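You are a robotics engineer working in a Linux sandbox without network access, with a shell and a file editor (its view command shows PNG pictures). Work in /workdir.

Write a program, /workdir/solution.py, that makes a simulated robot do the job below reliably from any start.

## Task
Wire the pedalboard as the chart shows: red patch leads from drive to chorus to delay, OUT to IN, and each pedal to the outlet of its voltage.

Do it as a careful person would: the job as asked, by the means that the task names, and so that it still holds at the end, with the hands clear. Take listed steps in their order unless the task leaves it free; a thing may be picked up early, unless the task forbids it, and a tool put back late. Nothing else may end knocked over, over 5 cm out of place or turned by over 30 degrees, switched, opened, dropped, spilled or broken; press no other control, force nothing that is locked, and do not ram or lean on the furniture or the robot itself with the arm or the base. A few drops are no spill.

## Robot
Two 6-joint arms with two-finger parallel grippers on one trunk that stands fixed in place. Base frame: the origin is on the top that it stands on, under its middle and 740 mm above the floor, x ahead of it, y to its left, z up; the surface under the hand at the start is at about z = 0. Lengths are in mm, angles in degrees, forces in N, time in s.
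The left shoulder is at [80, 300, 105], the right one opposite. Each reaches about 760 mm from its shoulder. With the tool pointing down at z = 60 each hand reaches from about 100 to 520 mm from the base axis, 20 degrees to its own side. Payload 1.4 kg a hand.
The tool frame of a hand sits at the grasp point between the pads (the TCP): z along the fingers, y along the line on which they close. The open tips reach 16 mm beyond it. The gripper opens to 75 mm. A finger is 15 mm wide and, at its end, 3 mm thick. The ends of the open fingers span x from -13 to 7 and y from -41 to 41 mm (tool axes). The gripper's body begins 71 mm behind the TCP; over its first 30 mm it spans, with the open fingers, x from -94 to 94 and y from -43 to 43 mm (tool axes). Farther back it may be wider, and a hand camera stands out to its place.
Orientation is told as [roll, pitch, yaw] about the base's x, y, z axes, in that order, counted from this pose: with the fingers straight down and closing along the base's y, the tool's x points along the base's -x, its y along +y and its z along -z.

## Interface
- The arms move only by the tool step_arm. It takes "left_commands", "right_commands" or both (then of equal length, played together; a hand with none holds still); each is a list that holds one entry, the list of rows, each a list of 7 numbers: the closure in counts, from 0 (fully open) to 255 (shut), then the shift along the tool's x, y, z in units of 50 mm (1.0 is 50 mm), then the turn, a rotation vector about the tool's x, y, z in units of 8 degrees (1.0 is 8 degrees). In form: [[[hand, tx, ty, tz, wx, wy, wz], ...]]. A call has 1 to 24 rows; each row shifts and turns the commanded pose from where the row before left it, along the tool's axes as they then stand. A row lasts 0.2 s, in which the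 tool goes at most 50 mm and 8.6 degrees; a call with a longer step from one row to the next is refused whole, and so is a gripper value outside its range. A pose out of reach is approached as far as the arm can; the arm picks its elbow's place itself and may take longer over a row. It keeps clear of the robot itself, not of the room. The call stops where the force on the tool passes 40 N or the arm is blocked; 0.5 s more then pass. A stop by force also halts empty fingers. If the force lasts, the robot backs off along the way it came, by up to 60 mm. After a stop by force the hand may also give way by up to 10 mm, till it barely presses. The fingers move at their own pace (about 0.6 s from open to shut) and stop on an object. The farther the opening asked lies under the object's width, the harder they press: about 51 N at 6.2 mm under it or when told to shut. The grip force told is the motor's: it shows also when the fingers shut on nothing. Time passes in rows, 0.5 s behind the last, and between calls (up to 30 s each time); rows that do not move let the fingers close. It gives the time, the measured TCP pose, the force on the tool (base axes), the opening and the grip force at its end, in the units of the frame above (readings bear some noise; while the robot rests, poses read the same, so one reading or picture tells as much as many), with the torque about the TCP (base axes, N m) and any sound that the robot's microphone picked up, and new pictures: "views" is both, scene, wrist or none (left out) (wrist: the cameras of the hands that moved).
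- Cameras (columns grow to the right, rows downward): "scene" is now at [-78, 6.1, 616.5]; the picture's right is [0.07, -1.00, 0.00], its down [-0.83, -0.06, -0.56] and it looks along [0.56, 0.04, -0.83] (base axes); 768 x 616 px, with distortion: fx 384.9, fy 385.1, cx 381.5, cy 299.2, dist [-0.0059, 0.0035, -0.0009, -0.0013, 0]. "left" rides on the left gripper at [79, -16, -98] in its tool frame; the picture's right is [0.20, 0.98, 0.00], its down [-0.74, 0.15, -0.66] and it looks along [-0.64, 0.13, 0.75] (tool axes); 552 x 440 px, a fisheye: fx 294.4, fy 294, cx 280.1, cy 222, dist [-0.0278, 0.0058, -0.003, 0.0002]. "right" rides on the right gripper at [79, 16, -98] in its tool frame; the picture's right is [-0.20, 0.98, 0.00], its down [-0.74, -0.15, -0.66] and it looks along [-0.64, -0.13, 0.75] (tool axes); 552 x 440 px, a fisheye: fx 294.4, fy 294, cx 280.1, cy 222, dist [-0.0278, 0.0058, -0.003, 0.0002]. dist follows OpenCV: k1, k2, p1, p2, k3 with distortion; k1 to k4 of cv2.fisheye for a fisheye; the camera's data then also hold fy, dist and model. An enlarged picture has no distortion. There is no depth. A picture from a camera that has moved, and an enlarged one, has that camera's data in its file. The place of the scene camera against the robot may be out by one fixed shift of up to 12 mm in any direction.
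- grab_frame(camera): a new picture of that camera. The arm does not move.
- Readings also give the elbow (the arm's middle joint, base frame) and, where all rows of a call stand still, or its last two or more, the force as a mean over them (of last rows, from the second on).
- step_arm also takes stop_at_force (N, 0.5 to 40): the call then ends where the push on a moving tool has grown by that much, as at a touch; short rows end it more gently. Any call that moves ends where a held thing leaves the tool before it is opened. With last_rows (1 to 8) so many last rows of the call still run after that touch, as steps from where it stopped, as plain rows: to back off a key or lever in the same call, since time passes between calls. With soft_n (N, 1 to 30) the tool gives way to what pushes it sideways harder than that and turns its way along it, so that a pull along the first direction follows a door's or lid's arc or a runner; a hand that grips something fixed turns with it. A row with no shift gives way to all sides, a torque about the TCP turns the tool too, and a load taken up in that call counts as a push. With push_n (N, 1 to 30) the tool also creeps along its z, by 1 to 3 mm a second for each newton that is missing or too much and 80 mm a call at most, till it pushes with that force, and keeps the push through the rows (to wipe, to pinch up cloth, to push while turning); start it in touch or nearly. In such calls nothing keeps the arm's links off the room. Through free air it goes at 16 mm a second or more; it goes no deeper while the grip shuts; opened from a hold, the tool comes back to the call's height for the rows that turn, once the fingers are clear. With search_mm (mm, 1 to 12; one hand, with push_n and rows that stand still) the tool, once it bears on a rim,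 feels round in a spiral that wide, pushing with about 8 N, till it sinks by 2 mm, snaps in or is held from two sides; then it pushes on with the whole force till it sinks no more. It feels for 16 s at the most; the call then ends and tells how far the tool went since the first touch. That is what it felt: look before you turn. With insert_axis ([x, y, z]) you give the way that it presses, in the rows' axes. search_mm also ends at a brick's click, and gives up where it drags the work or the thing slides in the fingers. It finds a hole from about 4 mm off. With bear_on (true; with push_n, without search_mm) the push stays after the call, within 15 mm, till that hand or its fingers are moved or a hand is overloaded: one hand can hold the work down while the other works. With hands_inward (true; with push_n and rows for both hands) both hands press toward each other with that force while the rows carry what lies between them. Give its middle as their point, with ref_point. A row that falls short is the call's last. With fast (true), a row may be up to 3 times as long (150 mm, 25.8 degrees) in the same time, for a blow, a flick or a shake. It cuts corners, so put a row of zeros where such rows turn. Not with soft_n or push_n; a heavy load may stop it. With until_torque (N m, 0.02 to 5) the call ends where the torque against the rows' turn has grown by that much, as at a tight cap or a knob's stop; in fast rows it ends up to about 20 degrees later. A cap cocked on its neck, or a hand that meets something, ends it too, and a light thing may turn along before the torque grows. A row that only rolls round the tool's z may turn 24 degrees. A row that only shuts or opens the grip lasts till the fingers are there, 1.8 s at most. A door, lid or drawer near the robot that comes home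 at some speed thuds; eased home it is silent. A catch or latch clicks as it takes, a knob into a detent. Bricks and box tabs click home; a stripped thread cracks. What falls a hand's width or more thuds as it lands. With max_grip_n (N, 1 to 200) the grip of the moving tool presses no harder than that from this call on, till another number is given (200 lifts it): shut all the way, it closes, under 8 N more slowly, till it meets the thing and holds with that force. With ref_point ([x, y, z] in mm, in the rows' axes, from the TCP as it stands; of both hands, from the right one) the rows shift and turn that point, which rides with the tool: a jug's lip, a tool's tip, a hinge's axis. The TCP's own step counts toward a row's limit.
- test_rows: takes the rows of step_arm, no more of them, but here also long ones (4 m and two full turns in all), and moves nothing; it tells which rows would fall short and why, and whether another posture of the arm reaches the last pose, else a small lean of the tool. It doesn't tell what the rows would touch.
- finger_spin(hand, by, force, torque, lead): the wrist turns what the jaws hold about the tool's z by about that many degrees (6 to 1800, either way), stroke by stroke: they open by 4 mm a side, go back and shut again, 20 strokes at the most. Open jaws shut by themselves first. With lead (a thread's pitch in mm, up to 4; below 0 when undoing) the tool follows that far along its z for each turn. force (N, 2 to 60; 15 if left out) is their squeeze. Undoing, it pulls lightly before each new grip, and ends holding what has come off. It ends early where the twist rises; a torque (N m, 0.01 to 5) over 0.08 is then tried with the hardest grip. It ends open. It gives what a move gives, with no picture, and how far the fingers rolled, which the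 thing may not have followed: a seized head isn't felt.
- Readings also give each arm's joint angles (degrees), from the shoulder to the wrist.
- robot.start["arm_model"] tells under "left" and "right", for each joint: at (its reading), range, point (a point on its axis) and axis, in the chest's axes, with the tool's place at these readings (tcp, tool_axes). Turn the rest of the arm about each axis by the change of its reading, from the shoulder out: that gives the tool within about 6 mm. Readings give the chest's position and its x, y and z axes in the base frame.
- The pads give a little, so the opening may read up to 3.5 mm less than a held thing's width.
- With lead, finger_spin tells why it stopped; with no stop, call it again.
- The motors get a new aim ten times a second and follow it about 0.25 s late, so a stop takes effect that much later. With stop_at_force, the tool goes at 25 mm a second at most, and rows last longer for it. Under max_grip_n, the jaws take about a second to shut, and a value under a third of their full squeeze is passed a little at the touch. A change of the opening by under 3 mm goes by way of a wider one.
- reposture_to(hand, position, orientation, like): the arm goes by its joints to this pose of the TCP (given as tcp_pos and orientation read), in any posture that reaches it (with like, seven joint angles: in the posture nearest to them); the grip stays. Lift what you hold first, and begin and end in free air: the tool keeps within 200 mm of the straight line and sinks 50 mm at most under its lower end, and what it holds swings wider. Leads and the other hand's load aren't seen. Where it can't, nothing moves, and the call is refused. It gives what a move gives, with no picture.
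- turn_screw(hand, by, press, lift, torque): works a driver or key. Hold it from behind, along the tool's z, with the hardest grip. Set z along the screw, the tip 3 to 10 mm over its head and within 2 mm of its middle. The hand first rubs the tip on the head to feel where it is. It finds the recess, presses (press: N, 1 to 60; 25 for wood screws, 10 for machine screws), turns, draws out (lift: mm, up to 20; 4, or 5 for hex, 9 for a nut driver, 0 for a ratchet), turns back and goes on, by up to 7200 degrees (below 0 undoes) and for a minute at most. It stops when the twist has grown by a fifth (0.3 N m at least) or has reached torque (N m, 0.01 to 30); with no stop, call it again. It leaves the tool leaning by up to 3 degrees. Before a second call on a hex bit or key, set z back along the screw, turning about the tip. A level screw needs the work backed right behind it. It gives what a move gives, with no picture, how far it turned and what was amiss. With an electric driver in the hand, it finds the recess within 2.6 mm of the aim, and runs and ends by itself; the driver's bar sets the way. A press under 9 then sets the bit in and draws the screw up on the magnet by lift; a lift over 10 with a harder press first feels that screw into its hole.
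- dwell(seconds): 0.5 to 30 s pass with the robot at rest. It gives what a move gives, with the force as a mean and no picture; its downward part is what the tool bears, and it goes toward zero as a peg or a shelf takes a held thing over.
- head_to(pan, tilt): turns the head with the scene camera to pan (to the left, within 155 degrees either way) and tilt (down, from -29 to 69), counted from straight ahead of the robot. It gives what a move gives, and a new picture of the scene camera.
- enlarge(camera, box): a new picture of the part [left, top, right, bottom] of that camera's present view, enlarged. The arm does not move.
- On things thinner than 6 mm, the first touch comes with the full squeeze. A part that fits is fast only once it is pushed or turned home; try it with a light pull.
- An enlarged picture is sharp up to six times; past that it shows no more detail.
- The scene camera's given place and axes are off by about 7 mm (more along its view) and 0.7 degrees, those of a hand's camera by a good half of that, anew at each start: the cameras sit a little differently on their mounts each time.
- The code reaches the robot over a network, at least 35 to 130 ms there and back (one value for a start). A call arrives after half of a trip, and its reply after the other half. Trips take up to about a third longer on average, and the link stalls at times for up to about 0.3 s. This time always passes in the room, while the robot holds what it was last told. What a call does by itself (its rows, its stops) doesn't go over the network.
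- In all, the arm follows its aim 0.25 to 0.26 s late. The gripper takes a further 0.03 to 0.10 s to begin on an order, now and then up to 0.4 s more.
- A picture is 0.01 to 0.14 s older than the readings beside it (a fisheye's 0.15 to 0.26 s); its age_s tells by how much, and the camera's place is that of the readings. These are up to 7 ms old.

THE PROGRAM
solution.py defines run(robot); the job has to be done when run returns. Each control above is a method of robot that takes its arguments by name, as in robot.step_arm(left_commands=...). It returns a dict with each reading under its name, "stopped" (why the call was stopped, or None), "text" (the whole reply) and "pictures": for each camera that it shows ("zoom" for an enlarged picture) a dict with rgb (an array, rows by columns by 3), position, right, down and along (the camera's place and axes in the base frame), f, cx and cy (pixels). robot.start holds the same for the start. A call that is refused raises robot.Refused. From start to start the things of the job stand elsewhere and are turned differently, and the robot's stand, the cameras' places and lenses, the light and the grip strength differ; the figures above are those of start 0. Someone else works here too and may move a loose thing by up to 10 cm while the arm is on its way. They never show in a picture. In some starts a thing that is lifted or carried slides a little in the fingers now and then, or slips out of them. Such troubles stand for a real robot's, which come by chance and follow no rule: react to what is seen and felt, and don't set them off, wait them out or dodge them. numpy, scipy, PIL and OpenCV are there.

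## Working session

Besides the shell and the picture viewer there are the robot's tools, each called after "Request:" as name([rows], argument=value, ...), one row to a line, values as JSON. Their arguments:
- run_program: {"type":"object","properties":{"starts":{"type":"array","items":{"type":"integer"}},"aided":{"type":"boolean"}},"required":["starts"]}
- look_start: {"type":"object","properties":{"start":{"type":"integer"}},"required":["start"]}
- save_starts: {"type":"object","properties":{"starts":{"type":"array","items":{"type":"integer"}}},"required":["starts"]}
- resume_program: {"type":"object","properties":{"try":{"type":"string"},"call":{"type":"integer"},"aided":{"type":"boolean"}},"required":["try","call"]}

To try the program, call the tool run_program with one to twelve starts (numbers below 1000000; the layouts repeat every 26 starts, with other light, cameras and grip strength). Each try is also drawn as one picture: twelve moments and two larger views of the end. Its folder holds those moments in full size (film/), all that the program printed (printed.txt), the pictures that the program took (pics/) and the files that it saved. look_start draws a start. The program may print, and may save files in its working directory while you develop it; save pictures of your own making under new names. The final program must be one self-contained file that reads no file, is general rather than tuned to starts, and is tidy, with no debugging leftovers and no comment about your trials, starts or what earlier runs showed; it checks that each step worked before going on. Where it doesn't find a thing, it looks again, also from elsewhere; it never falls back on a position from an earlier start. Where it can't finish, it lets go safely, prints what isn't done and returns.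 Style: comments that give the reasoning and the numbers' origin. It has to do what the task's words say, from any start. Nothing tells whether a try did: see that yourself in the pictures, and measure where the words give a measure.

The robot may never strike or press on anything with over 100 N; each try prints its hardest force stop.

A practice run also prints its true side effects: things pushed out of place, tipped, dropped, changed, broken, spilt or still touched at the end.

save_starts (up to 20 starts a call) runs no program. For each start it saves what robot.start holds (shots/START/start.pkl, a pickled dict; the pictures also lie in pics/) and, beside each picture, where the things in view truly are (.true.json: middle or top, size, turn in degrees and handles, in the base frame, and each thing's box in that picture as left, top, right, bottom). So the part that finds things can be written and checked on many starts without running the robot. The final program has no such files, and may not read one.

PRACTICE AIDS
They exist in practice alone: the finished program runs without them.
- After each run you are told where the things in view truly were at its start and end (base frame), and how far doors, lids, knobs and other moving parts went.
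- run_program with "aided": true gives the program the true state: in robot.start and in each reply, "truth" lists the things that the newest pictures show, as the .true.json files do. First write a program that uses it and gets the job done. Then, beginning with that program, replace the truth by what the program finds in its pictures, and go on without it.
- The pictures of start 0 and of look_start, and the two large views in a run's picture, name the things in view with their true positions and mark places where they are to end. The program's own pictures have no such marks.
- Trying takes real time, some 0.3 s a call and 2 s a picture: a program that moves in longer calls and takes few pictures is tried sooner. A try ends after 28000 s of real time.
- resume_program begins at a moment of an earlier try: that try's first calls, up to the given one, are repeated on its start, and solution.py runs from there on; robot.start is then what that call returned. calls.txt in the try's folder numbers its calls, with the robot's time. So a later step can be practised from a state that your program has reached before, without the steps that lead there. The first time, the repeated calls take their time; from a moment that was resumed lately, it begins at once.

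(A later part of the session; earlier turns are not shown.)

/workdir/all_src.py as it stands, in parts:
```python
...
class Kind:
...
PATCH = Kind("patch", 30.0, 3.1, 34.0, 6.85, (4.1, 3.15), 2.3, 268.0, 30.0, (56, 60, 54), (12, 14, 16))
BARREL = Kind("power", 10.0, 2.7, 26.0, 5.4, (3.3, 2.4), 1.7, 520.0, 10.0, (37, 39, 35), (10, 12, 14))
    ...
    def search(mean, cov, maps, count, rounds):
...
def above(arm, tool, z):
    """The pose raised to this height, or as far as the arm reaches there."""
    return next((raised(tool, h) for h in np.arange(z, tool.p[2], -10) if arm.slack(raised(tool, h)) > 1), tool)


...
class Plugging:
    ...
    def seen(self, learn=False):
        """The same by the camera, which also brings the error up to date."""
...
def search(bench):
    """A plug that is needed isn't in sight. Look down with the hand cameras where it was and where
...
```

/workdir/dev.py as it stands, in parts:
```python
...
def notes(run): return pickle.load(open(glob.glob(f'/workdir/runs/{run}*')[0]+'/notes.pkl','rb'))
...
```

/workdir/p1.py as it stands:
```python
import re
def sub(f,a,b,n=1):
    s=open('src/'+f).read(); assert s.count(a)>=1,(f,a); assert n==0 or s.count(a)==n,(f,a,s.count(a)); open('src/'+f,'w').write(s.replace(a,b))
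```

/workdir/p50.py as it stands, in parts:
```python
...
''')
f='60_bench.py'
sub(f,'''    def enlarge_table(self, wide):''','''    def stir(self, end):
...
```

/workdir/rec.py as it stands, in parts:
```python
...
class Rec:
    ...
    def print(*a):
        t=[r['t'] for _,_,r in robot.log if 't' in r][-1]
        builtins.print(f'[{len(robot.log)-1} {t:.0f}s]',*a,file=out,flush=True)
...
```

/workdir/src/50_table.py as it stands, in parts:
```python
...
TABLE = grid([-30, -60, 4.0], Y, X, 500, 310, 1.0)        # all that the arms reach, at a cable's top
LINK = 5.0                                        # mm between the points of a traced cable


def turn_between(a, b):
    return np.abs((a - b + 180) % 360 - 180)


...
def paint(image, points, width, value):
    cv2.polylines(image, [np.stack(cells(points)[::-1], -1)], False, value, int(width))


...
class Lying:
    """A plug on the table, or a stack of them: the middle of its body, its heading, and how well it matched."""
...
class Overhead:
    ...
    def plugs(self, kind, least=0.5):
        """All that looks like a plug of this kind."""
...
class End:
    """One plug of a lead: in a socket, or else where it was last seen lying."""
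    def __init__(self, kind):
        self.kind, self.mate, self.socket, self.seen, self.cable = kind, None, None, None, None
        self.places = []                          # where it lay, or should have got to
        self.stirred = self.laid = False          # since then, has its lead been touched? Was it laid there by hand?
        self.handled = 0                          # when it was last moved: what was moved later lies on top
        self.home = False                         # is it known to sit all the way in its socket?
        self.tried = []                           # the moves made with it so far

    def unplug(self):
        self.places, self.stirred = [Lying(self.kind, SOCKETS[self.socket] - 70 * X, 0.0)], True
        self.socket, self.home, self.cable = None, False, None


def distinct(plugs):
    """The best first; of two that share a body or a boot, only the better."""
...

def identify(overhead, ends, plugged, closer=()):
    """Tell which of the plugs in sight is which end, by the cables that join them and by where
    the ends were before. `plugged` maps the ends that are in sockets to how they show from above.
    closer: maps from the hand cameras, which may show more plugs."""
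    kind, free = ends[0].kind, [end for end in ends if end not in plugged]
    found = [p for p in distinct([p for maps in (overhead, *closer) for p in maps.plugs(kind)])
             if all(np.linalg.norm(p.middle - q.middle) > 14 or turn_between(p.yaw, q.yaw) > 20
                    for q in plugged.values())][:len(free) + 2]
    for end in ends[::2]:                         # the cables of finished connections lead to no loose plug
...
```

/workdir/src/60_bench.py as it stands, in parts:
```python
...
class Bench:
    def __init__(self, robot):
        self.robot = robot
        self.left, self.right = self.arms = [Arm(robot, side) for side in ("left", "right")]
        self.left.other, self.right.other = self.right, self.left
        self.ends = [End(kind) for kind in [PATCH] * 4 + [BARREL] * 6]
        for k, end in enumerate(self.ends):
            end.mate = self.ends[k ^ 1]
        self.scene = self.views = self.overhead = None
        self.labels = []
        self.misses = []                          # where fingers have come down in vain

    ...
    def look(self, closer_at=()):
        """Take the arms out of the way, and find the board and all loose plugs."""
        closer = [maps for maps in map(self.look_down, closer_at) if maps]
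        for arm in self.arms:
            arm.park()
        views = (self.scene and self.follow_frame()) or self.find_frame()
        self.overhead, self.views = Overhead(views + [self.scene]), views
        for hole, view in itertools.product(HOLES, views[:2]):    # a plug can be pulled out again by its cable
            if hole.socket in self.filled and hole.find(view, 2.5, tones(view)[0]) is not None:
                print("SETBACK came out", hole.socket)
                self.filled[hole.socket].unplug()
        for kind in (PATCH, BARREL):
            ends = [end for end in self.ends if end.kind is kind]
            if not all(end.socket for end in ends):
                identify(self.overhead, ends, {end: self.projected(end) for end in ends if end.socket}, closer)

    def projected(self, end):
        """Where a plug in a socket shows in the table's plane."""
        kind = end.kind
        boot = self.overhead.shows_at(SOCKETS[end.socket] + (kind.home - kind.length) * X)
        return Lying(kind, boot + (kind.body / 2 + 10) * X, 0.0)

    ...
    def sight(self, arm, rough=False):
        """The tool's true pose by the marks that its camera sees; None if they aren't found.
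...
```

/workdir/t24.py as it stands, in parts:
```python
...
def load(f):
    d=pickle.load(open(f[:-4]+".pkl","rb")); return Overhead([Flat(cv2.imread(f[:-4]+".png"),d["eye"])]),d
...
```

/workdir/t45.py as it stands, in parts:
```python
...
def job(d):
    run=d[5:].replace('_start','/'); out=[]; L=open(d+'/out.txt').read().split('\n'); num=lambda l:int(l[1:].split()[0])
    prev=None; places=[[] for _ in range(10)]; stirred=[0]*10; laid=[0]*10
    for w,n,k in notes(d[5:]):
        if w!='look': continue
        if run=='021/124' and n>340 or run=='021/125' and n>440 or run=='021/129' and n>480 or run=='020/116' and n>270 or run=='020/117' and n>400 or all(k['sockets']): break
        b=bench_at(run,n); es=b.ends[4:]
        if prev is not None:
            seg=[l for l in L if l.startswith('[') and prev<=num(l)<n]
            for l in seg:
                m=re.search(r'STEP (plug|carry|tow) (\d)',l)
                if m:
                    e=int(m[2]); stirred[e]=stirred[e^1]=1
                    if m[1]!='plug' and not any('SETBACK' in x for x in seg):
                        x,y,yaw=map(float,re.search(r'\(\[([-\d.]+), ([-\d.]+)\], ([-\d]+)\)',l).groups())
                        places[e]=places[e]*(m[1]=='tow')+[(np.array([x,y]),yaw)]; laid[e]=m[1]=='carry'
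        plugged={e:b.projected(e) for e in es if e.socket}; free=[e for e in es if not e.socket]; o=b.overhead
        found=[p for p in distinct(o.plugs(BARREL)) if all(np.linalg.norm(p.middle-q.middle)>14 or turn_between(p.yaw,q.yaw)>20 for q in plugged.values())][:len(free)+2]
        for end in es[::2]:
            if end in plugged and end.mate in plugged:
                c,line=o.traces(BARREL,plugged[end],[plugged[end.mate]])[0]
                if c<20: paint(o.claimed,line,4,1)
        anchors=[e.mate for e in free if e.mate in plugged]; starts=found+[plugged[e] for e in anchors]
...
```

View /workdir/v/a.png

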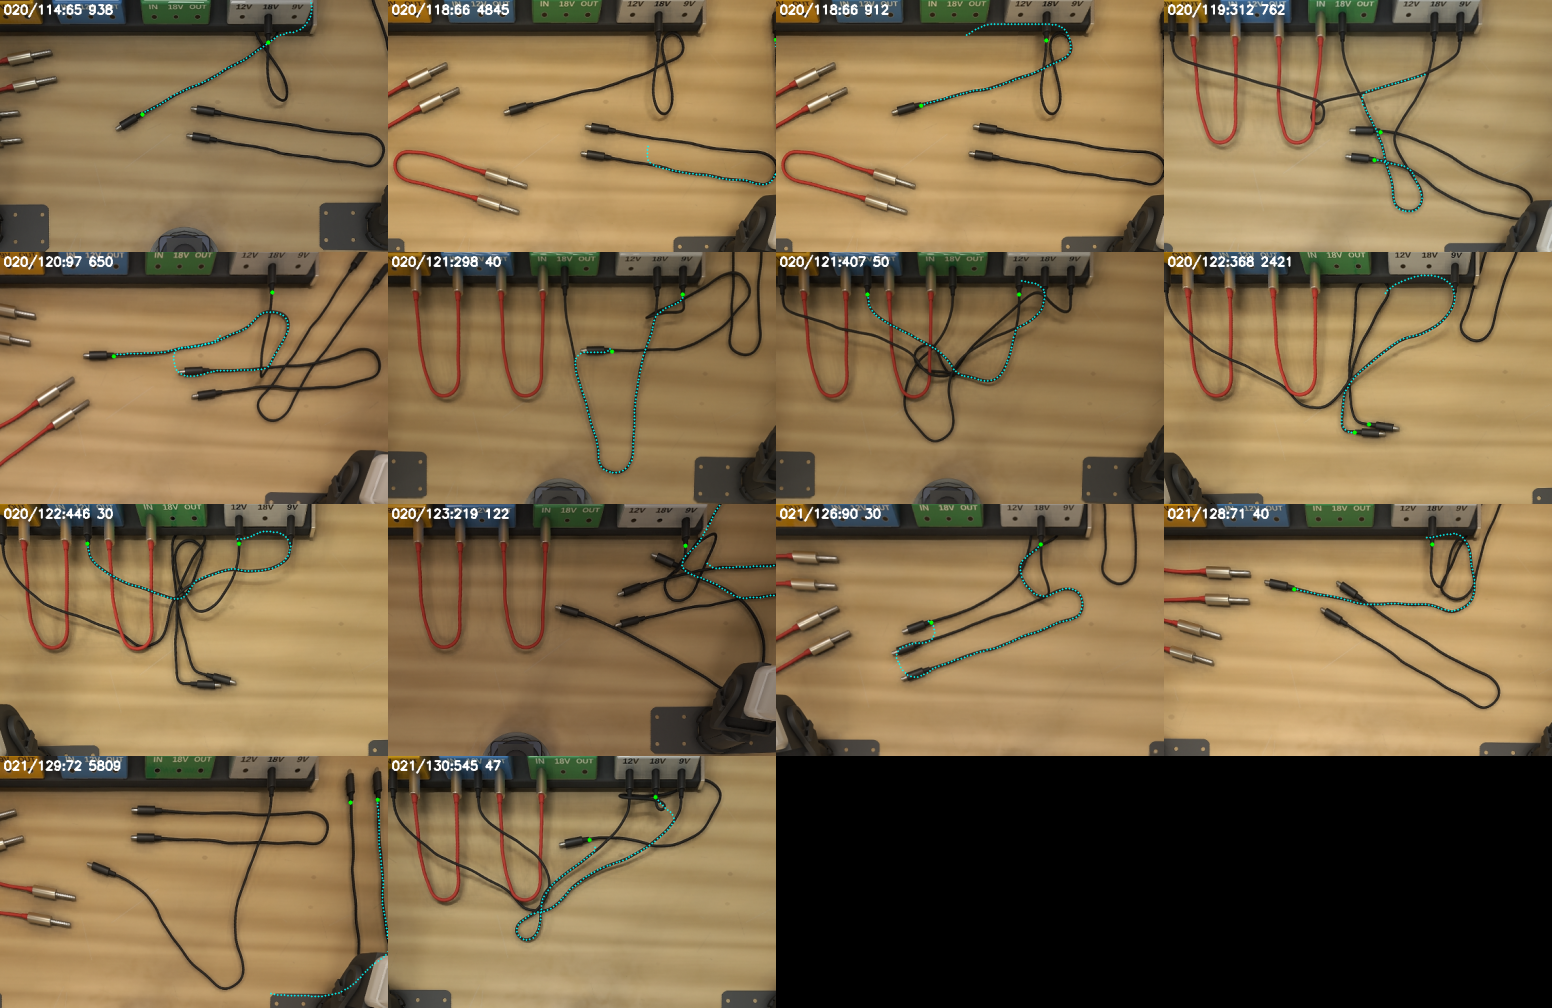

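```bash
cd /workdir && python - <<'E'
s=open('src/50_table.py').read()
a=s.index('def identify(overhead')
s=s[:a]+'''def pairings(ends):
    """All ways to pair these off."""
    if not ends:
        return [frozenset()]
    return [rest | {frozenset((ends[0], mate))} for mate in ends[1:]
            for rest in pairings([end for end in ends[1:] if end is not mate])]


def unlike(end, plug):
    """How much speaks against a plug in sight being this end. Costs are in units of log odds, here
    from how far plugs stray: left alone mostly under 4 mm, laid by hand 10 to 30, else up to 100."""
    cost = 25 * max(0.88 - plug.score, 0)
    if end.places:
        moved = min(np.linalg.norm(plug.middle - p.middle) + turn_between(plug.yaw, p.yaw) / 4 for p in end.places)
        cost += min(moved / 4, 1.5 if end.stirred else 5) + moved / (12 if end.laid else 60)
    return cost


def share_out(free, anchors, found, joined, beliefs):
    """Which of the found plugs is which free end (-1: not in sight), and which ends are mates.
    All ways are tried. joined: what speaks against a cable between two plugs, the anchors last.
    beliefs: what spoke against each pairing so far; it is brought up to date. Thus plugs that
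    can't be told apart in a heap leave their pairing open, till a cable shows clearly."""
    ends = free + anchors
    ways = np.array([way + tuple(range(len(found), len(found) + len(anchors)))
                     for way in itertools.product(range(-1, len(found)), repeat=len(free))
                     if len(set(way) - {-1}) == len(way) - way.count(-1)])
    column = dict(zip(ends, ways.T))
    own = sum(np.array([unlike(end, plug) for plug in found] + [10.0])[column[end]] for end in free)
    known = {pairing: min([cost for old, cost in beliefs.items() if pairing <= old], default=CERTAIN * bool(beliefs))
             for pairing in pairings(ends) if not any(pair <= set(anchors) for pair in pairing)}
    costs = {pairing: own + cost + sum(joined[column[a], column[b]] for a, b in pairing) for pairing, cost in known.items()}
    likeliest = min(costs, key=lambda pairing: costs[pairing].min())
    best, least = ways[costs[likeliest].argmin()], costs[likeliest].min()
    beliefs.clear()
    for row in np.flatnonzero((np.sort(ways) == np.sort(best)).all(1)):       # the same plugs under other names
        name = {ends[i]: ends[j] for i, j in zip(np.argsort(ways[row], kind="stable"), np.argsort(best, kind="stable"))}
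        for pairing, cost in costs.items():
            renamed = frozenset(frozenset(map(name.get, pair)) for pair in pairing)
            beliefs[renamed] = min(beliefs.get(renamed, CERTAIN), cost[row] - least)
    for pair in likeliest:
        for end, mate in itertools.permutations(pair):
            end.mate = mate
            end.sureness = min([cost for pairing, cost in beliefs.items() if pair not in pairing], default=CERTAIN)
    return dict(zip(ends, best))


def identify(overhead, ends, plugged, beliefs, closer=()):
    """Tell which of the plugs in sight is which end, by where the ends were before, and which are
    mates, by their cables. `plugged` maps the ends that are in sockets to how they show from above.
    closer: maps from the hand cameras, which may show more plugs."""
    kind, free = ends[0].kind, [end for end in ends if end not in plugged]
    found = [p for p in distinct([p for maps in (overhead, *closer) for p in maps.plugs(kind)])
             if all(np.linalg.norm(p.middle - q.middle) > 14 or turn_between(p.yaw, q.yaw) > 20
                    for q in plugged.values())][:len(free) + 2]
    for end, mate in itertools.combinations(plugged, 2):      # the cables of finished connections lead to no loose plug
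        if end.mate is mate:
            cost, line = overhead.traces(kind, plugged[end], [plugged[mate]])[0]
            if cost < 20:
                paint(overhead.claimed, line, 4, 1)
    anchors = [end.mate for end in free if end.mate in plugged]
    starts = found + [plugged[end] for end in anchors]
    traces = [overhead.traces(kind, start, starts) for start in starts]
    joined = np.array([[t[0] for t in row[:-1]] for row in traces]).reshape(len(starts), len(starts))
    index = share_out(free, anchors, found, against_cable(found, joined), beliefs)
    for end, i in index.items():
        j = index[end.mate]
        end.seen, end.cable = starts[i] if i >= 0 else None, None
        if i >= 0:
            end.places, end.stirred, end.laid = [end.seen], False, False
            options = [(UNTRACED, traces[i][-1][1], 1)] + [(*traces[i][j], 1), (*traces[j][i], -1)] * int(j >= 0)
            _, line, way = min(options, key=lambda option: option[0])
            end.cable = line[::way]


'''
s=s.replace('''def share_out(''','''def against_cable(found, traced):
    """What speaks against two plugs being mates, from the costs of the traces between them; the
    last row is for a plug out of sight. A trace says little, since it can change cables where they
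    cross, and get lost in a curl. At a pinch, the two plugs of a lead lie close."""
    joined = np.pad(np.minimum(np.minimum(traced, traced.T), UNTRACED), (0, 1), constant_values=UNTRACED)
    for (i, a), (j, b) in itertools.permutations(enumerate(found), 2):
        joined[i, j] += min(np.linalg.norm(a.middle - b.middle) / 30, 3.5)
    return 0.45 * joined


def share_out(''')
s=s.replace('''LINK = 5.0                                        # mm between the points of a traced cable
''','''LINK = 5.0                                        # mm between the points of a traced cable
UNTRACED = 14.0                                   # the cost of no trace at all; clear ones cost 2 to 6
CERTAIN = 14.0                                    # log odds that nothing is taken to be surer than
''')
s=s.replace('''        self.home = False                         # is it''','''        self.sureness = 0.0                       # log odds that its mate is the right one
        self.home = False                         # is it''')
open('src/50_table.py','w').write(s)
from p1 import sub
sub('60_bench.py','''{end: self.projected(end) for end in ends if end.socket}, closer)''','''{end: self.projected(end) for end in ends if end.socket},
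                         self.beliefs[kind], closer)''')
sub('60_bench.py','''        self.scene = self.views''','''        self.beliefs = {PATCH: {}, BARREL: {}}    # what speaks against each way to pair the plugs
        self.scene = self.views''')
E
cat > t49.py <<'E'
from dev import *
import re
R=pickle.load(open('v/j.pkl','rb')); runs=sorted({r['run'] for r in R})
for run in runs:
    d='runs/'+run.replace('/','_start'); L=open(d+'/out.txt').read().split('\n'); num=lambda l:int(l[1:].split()[0])
    N={n:k for w,n,k in notes(d[5:]) if w=='look'}
    ends=[End(BARREL) for _ in range(6)]
    for k,e in enumerate(ends): e.mate=ends[k^1]
    beliefs={}; prev=None; txt=[]; acted=None
    for r in [r for r in R if r['run']==run]:
        n=r['n']; socks=[s for s in N[n]['sockets'][4:]]
        if prev is not None:
            seg=[l for l in L if l.startswith('[') and prev<=num(l)<n]
            for l in seg:
                m=re.search(r'STEP (plug|carry|tow) ([4-9]) \[ *([-\d.]+) +([-\d.]+)',l)
                if m:
                    p=np.array([float(m[3]),float(m[4])]); c=[e for e in ends if not e.socket]
                    e=min(c,key=lambda e:np.linalg.norm(e.seen.middle-p) if e.seen else 12); e.stirred=e.mate.stirred=True; s=socks[int(m[2])-4]
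                    if m[1]!='plug' and not any('SETBACK' in x for x in seg):
                        x,y,yaw=map(float,re.search(r'\(\[([-\d.]+), ([-\d.]+)\], ([-\d]+)\)',l).groups())
                        e.places=e.places*(m[1]=='tow')+[Lying(BARREL,[x,y],yaw)]; e.laid=m[1]=='carry'
                    if m[1]=='plug' and s:
                        e.socket=s; ms=socks[(int(m[2])-4)^1]
                        if ms:
                            txt.append(f"{n}:{'ok' if e.mate.socket==ms else 'DIFF'} {e.sureness:.1f}")
                            a=[x for x in ends if x.socket==ms][0]
                            if e.mate is not a: e.mate.mate,a.mate.mate=a.mate,e.mate; e.mate,a.mate=a,e
        for e in ends:
            if e.socket and e.socket not in socks: e.unplug()
        prev=n; free=[e for e in ends if not e.socket]
        if len(free)!=len(r['free']): txt.append('desync'); break
        if not free: break
        found=[Lying(BARREL,*p) for p in r['found']]; anchors=[[e for e in ends if e.socket==socks[a-4]][0] for a in r['anchors']]
        ix=share_out(free,anchors,found,against_cable(found,r['J']),beliefs)
        for e in free:
            e.seen=found[ix[e]] if ix[e]>=0 else None
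            if e.seen: e.places,e.stirred,e.laid=[e.seen],False,False
        if run=='021/125' and n==435: txt.append(str([(e.seen and e.seen.middle.round(),e.mate.socket,e.sureness) for e in free]))
    print(run,*txt)
E
python t49.py
```

```text
019/104 249:ok 14.0
019/105
019/106 93:ok 14.0 254:ok 14.0
019/107 89:ok 6.2 352:ok 14.0
019/108 396:ok 14.0 449:ok 14.0
019/109 292:ok 11.6 355:ok 14.0
019/110 145:ok 14.0 322:ok 14.0
019/111 245:ok 6.5 340:ok 14.0
019/112
019/113 103:ok 10.0 281:ok 14.0
020/114 97:ok 13.1 429:ok 14.0
020/115 359:ok 14.0 429:ok 14.0
020/116
020/117 261:ok 14.0 383:ok 11.2
020/118 96:ok 6.4 315:ok 14.0
020/119 94:ok 14.0 312:ok 12.2
020/120 127:ok 11.5 327:ok 14.0
020/121 113:ok 14.0 345:ok 14.0
020/122 368:ok 9.5 446:ok 14.0
020/123 303:ok 3.0 364:ok 12.4
021/124 137:ok 6.0
021/125 202:ok 14.0 [(None, None, np.float64(3.6727377141907773)), (array([-60., -84.]), None, np.float64(3.6727377141907773)), (array([-126.,  -40.]), ('supply', 2), np.float64(3.6727377141907773))]
021/126 128:ok 10.6 347:ok 14.0
021/127 273:ok 14.0 389:ok 14.0
021/128 102:ok 12.2 346:ok 5.7 423:ok 5.3
021/129 105:ok 14.0 418:ok 13.6
021/130 309:ok 14.0 492:ok 14.0
021/131 101:ok 9.3 340:ok 14.0
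021/132 121:ok 12.5 370:ok 14.0
021/133 341:ok 14.0 411:ok 14.0
```

```bash
cd /workdir && cat mk.sh e.py && wc -l src/*.py rec.py && cat src/10_view.py src/20_board.py
```

```text
cd /workdir; cat src/*.py e.py rec.py > solution.py; python -m pyflakes solution.py 2>/dev/null | grep -v "note\|redefinition"; python -c "compile(open('solution.py').read(),'s','exec')"
STEPS=9; INJECT=('021_start124',338); HANDLED=[3,3,3,3,9,8,2,2,1,1]
   132 src/10_view.py
   166 src/20_board.py
   279 src/30_arm.py
   148 src/40_plug.py
   304 src/50_table.py
   209 src/60_bench.py
   317 src/70_hand.py
   239 src/80_plan.py
   268 src/90_job.py
    79 rec.py
  2141 total
import itertools

import cv2
import numpy as np
from scipy.optimize import least_squares
from scipy.spatial.transform import Rotation

X, Y, Z = np.eye(3)


def unit(v):
    return v / (np.linalg.norm(v, axis=-1, keepdims=True) + 1e-12)


def turn(rotvec_deg):
    return Rotation.from_rotvec(np.array(rotvec_deg, float), degrees=True).as_matrix()


def about(axis, degrees):
    return turn(np.multiply.outer(degrees, axis))


def turn_of(R):
    return Rotation.from_matrix(R).as_rotvec(degrees=True)


class Pose:
    """A rigid placement, or a stack of them: R holds the axes as columns, p the origin."""

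    def __init__(self, R=np.eye(3), p=np.zeros(3)):
        self.R, self.p = np.array(R, float), np.array(p, float)

    def __matmul__(self, other):
        return Pose(self.R @ other.R, (self.R @ other.p[..., None])[..., 0] + self.p)

    def __call__(self, points):
        return np.asarray(points, float) @ self.R.T + self.p

    def inv(self):
        return Pose(self.R.T, -self.R.T @ self.p)

    def nudged(self, d):
        """Shifted by d[:3] mm and turned about its own origin by d[3:] degrees (outer axes)."""
        return Pose(turn(d[3:]) @ self.R, self.p + d[:3])

    def shifted(self, d):
        return Pose(self.R, self.p + d)

    def minus(self, other):
        return np.r_[self.p - other.p, turn_of(self.R @ other.R.T)]


class View:
    """A picture with its lens, and the camera's pose: as told by the robot, and as believed."""

    def __init__(self, pic):
        self.rgb = np.asarray(pic["rgb"], np.float32)
        self.f, self.fy = pic["f"], pic.get("fy", pic["f"])
        self.cx, self.cy = pic["cx"], pic["cy"]
        self.dist, self.fisheye = pic.get("dist"), pic.get("model") == "fisheye"
        axes = np.array([pic["right"], pic["down"], pic["along"]]).T
        self.told = Pose(Rotation.from_matrix(axes).as_matrix(), pic["position"])
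        self.pose = self.told

    def lens(self, c):
        """Pixels of points given in the camera's axes."""
        x, y, z, d = c[..., 0], c[..., 1], c[..., 2], self.dist
        if self.fisheye:
            r = np.hypot(x, y) + 1e-9
            t = np.arctan2(r, z)
            t2 = t * t
            k = t * (1 + t2 * (d[0] + t2 * (d[1] + t2 * (d[2] + t2 * d[3])))) / r
            x, y = x * k, y * k
        else:
            z = np.maximum(z, 1e-3)
            x, y = x / z, y / z
            if d is not None:
                r2 = x * x + y * y
                k = 1 + r2 * (d[0] + r2 * (d[1] + r2 * d[4]))
                x, y = (x * k + 2 * d[2] * x * y + d[3] * (r2 + 2 * x * x),
                        y * k + 2 * d[3] * x * y + d[2] * (r2 + 2 * y * y))
        return np.stack([self.f * x + self.cx, self.fy * y + self.cy], -1)

    def pixels(self, points, pose=None):
        return self.lens((pose or self.pose).inv()(points))

    def inside(self, px, margin=0):
        h, w = self.rgb.shape[:2]
        u, v = px[..., 0], px[..., 1]
        ok = (u >= margin) & (u <= w - 1 - margin) & (v >= margin) & (v <= h - 1 - margin)
        if self.fisheye:                          # the corners beyond the image circle are black
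            ok &= np.hypot(u - self.cx, v - self.cy) < 0.97 * self.f - margin
        return ok

    def sample(self, points, image=None):
        """The picture's values at a 2-D grid of points; NaN where it doesn't reach."""
        px = self.pixels(points).astype(np.float32)
        out = cv2.remap(self.rgb if image is None else image, px[..., 0], px[..., 1], cv2.INTER_LINEAR)
        out[~self.inside(px)] = np.nan
        return out


def enlarged(robot, camera, view, centre, size):
    """A new, enlarged picture of the pixels around `centre` in a camera's view, with that view's pose."""
    full = np.array(view.rgb.shape[1::-1])
    size = np.minimum(size, full)
    corner = np.clip(centre - size / 2, 0, full - size)
    zoom = View(robot.enlarge(camera=camera, box=[int(v) for v in (*corner, *(corner + size))])["pictures"]["zoom"])
    zoom.pose = view.pose
    return zoom


def grid(centre, a, b, half_a, half_b, step):
    """Points of a flat patch: columns run along a, rows along b."""
    u = np.arange(-round(half_a / step), round(half_a / step) + 1) * step
    v = np.arange(-round(half_b / step), round(half_b / step) + 1) * step
    return np.asarray(centre, float) + u[None, :, None] * a + v[:, None, None] * b


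def peak(score):
    """Highest value of a 2-D map, and its place (column, row) from the middle, between pixels."""
    r, c = np.unravel_index(np.argmax(score), score.shape)
    h, w = score.shape
    if not (0 < r < h - 1 and 0 < c < w - 1):
        return -1.0, np.zeros(2)

    def vertex(a, b, c_):
        return 0.5 * (a - c_) / min(a - 2 * b + c_, -1e-9)
    return score[r, c], np.array([c - (w - 1) / 2 + vertex(*score[r, c - 1:c + 2]),
                                  r - (h - 1) / 2 + vertex(*score[r - 1:r + 2, c])])


# ---------------------------------------------------------------------------------------------
# The pedalboard. All work is planned in its frame: the origin is on the table under the middle
# of the boxes' front plane, x runs into the sockets, y to the left, z up. The sizes are the
# product's, measured in enlarged pictures against its overall length of 502 mm.
# ---------------------------------------------------------------------------------------------
DECK = 25.0                                       # top of the board under the boxes
BOARD = (-13, -253, 0), (140, 253, DECK + 3)      # its corners, with the cheeks at its ends
SOCKET_Z = 39.0
#         name      middle y  half width  depth  top   socket pitch
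BOXES = {"drive": (187.0, 47.0, 114.0, 63.0, 30.0),
         "chorus": (69.0, 47.0, 114.0, 63.0, 30.0),
         "delay": (-49.0, 47.0, 114.0, 63.0, 30.0),
         "supply": (-177.0, 56.0, 80.0, 63.0, 36.0)}
PEDALS = ("drive", "chorus", "delay")
IN, POWER, OUT = 0, 1, 2                          # a pedal's sockets from left to right
SOCKETS = {(name, k): np.array([0.0, y + (1 - k) * pitch, SOCKET_Z])
           for name, (y, _, _, _, pitch) in BOXES.items() for k in range(3)}
MOUTH = np.array([0.0, 0.2, 0.45])                # a socket's axis, against where its dark disc shows
STEP = 0.25                                       # mm per pixel of a rectified patch


def colour_maps(rgb):
    """How yellow, blue and green each pixel is (0 to 1), whatever the light's cast."""
    r, g, b = np.moveaxis(rgb + 4, -1, 0)
    top = rgb.max(-1)
    yellow = np.clip((0.34 - b / r) / 0.1, 0, 1) * (g > 0.5 * r) * (g < 1.1 * r) * (top > 50)
    blue = np.clip((b / r - 1.35) / 0.3, 0, 1) * (b > g) * (top > 50)
    green = np.clip((g / np.maximum(r, b) - 1.15) / 0.15, 0, 1) * (top > 40)
    return np.stack([yellow, blue, green]).astype(np.float32)


def colour_model():
    """Points on the pedals and just around them, the colour map (index) to read at each, and a
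    weight: above zero where that colour should show, below zero where it should not."""
    model = []
    for kind, name in enumerate(PEDALS):
        y, half, depth, top, _ = BOXES[name]
        for dy in np.linspace(2 - half, half - 2, 9):
            for x, z, w in ((0, DECK + 2, 1), (0, DECK + 7, 1), (0, DECK - 2, -1), (0, DECK - 7, -1),
                            (0, top - 17, 1), (22, top, 0.5), (depth - 5, top, 0.5), (depth + 5, top, -0.5)):
                model.append((x, y + dy, z, kind, w))
        for side in (-1, 1):
            for z in (DECK + 2, DECK + 5, DECK + 8):
                model += [(0, y + side * (half + dy), z, kind, -np.sign(dy)) for dy in (-6, -2, 2, 6)]
    model = np.array(model)
    return model[:, :3], model[:, 3].astype(int), model[:, 4] / model[:, 4].clip(0).sum()


def find_board(view):
    """The board's frame in the frame of the view's pose, to about 10 mm: the place on the table
    where a yellow, a blue and a green box stand side by side. None if there is none. The search
    ends with the arms' reach, short of where the chart shows the same three colours."""
    step, best = 4.0, (0.5, None)
    for yaw in range(-30, 31, 6):
        axes = turn(yaw * Z)
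        plane = grid([420, 0, BOXES["drive"][3]], axes[:, 1], axes[:, 0], 640, 200, step)
        maps = colour_maps(np.nan_to_num(view.sample(plane)))
        fits = []
        for name, colour in zip(PEDALS, maps):    # a box of that colour, with less of it all round
            y, half, depth = np.array(BOXES[name][:3]) / step
            inner = cv2.blur(colour, (int(2 * half), int(depth)))
            outer = cv2.blur(colour, (int(2 * half) + 10, int(depth) + 10))
            fits.append(np.roll(2 * inner - outer, (-round(depth / 2 - 4), -round(y)), (0, 1)).clip(0))
        score = np.prod(fits, 0) ** (1 / 3)
        at = np.unravel_index(score.argmax(), score.shape)
        if score[at] > best[0]:
            best = score[at], Pose(axes, plane[at] * [1, 1, 0])
    return best[1]


def coarse_register(view, sigma):
    """Move the camera's pose till the coloured boxes fall on their colours (a cross-entropy
    search). Returns the share of the model's points that then agree."""
    maps = np.stack([cv2.GaussianBlur(m, (0, 0), 1.2) for m in colour_maps(view.rgb)])
    points, kinds, weight = colour_model()
    rng, sigma = np.random.default_rng(0), np.array(sigma, float)
    mean, cov = np.zeros(6), np.diag(sigma ** 2)
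    for _ in range(18):
        d = rng.multivariate_normal(mean, cov, 500)
        px = view.lens((points - (view.pose.p + d[:, None, :3])) @ (turn(d[:, 3:]) @ view.pose.R))
        ok = view.inside(px)
        u, v = np.moveaxis(np.rint(px * ok[..., None]).astype(int), -1, 0)
        agree = (maps[kinds, v, u] * ok) @ weight
        best = d[np.argsort(0.004 * ((d / sigma) ** 2).sum(1) - agree)[:50]]
        mean, cov = best.mean(0), 1.3 * np.cov(best.T) + np.diag((0.02 * sigma) ** 2)
    view.pose = view.pose.nudged(mean)
    return agree.max()


def hole_template():
    """A socket as it looks from the front: a dark disc of about 6.5 mm in a bright face."""
    r = np.linalg.norm(grid(np.zeros(3), Y, Z, 6.5, 6.5, STEP), axis=-1)
    return cv2.GaussianBlur((r > 3.2).astype(np.float32), (0, 0), 0.4 / STEP)


class Mark:
    """A flat patch of the board with a known look, which a camera can find again."""

    def __init__(self, centre, a, b, look, socket=None):
        self.centre, self.a, self.b, self.look, self.socket = np.array(centre, float), a, b, look, socket

    def find(self, view, reach, image):
        """Where the patch shows in the picture (pixel), looking up to reach mm around."""
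        h, w = self.look.shape
        patch = view.sample(grid(self.centre, self.a, self.b, (w // 2) * STEP + reach,
                                 (h // 2) * STEP + reach, STEP), image)
        if np.isnan(patch).mean() > 0.25:
            return None
        patch[np.isnan(patch)] = np.nanmedian(patch)
        value, shift = peak(cv2.matchTemplate(patch, self.look, cv2.TM_CCOEFF_NORMED))
        if value < 0.8:
            return None
        return view.pixels(self.centre + STEP * (shift[0] * self.a + shift[1] * self.b))


HOLES = [Mark(p - 0.5 * X, Y, Z, hole_template(), key) for key, p in SOCKETS.items()]   # rims stand proud


def tones(view):
    """One grey picture for holes and one for print. Holes are dark in the strongest colour
    channel; the print is white or black, which stands out best in red on every box."""
    return np.ascontiguousarray(view.rgb.max(-1)), np.ascontiguousarray(view.rgb[..., 0])


def register(views, marks, sigma, reaches=(6, 2.5)):
    """Refine the common pose of pictures from one camera place by the marks that they show.
    The believed pose counts as a weak measurement. Returns the marks found, and their pixels."""
    start, found = views[0].pose, []
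    images = [tones(v) for v in views]
    d = np.zeros(6)
    for reach in reaches:
        found = [(v, m, px) for v, (holes, ink) in zip(views, images) for m in marks
                 for px in [m.find(v, reach, holes if m.socket else ink)] if px is not None]
        if len(found) < 3:
            break

        def misses(d_):                           # in mm at the mark's distance
            pose = start.nudged(d_)
            return np.array([(v.pixels(m.centre, pose) - px) * np.linalg.norm(m.centre - pose.p) / v.f
                             for v, m, px in found])
        for scale in (5, 1.5):                    # marks are good to about 0.2 mm
            d = least_squares(lambda d_: np.r_[misses(d_).ravel() / 0.2, d_ / sigma], d,
                              loss="cauchy", f_scale=scale).x
        found = [f for f, miss in zip(found, misses(d)) if np.linalg.norm(miss) < 0.9]
        for v in views:
            v.pose = start.nudged(d)
    return found


def print_marks(views):
    """The printed labels as the scene camera shows them now, to be found by the hand cameras.
    They stay in sight when the sockets are filled."""
    spots = []
    for (name, _), p in SOCKETS.items():
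        spots.append(((0, p[1], SOCKET_Z + 17.5), Y, Z, 13, 5.5))
        spots.append(((11.0, p[1], BOXES[name][3]), Y, X, 13, 7))
    marks = []
    for centre, a, b, half_a, half_b in spots:
        for view in views:
            look = view.sample(grid(centre, a, b, half_a, half_b, STEP), tones(view)[1])
            if not np.isnan(look).any():
                marks.append(Mark(centre, a, b, cv2.GaussianBlur(look, (0, 0), 0.55 / STEP)))
                break
    return marks
```

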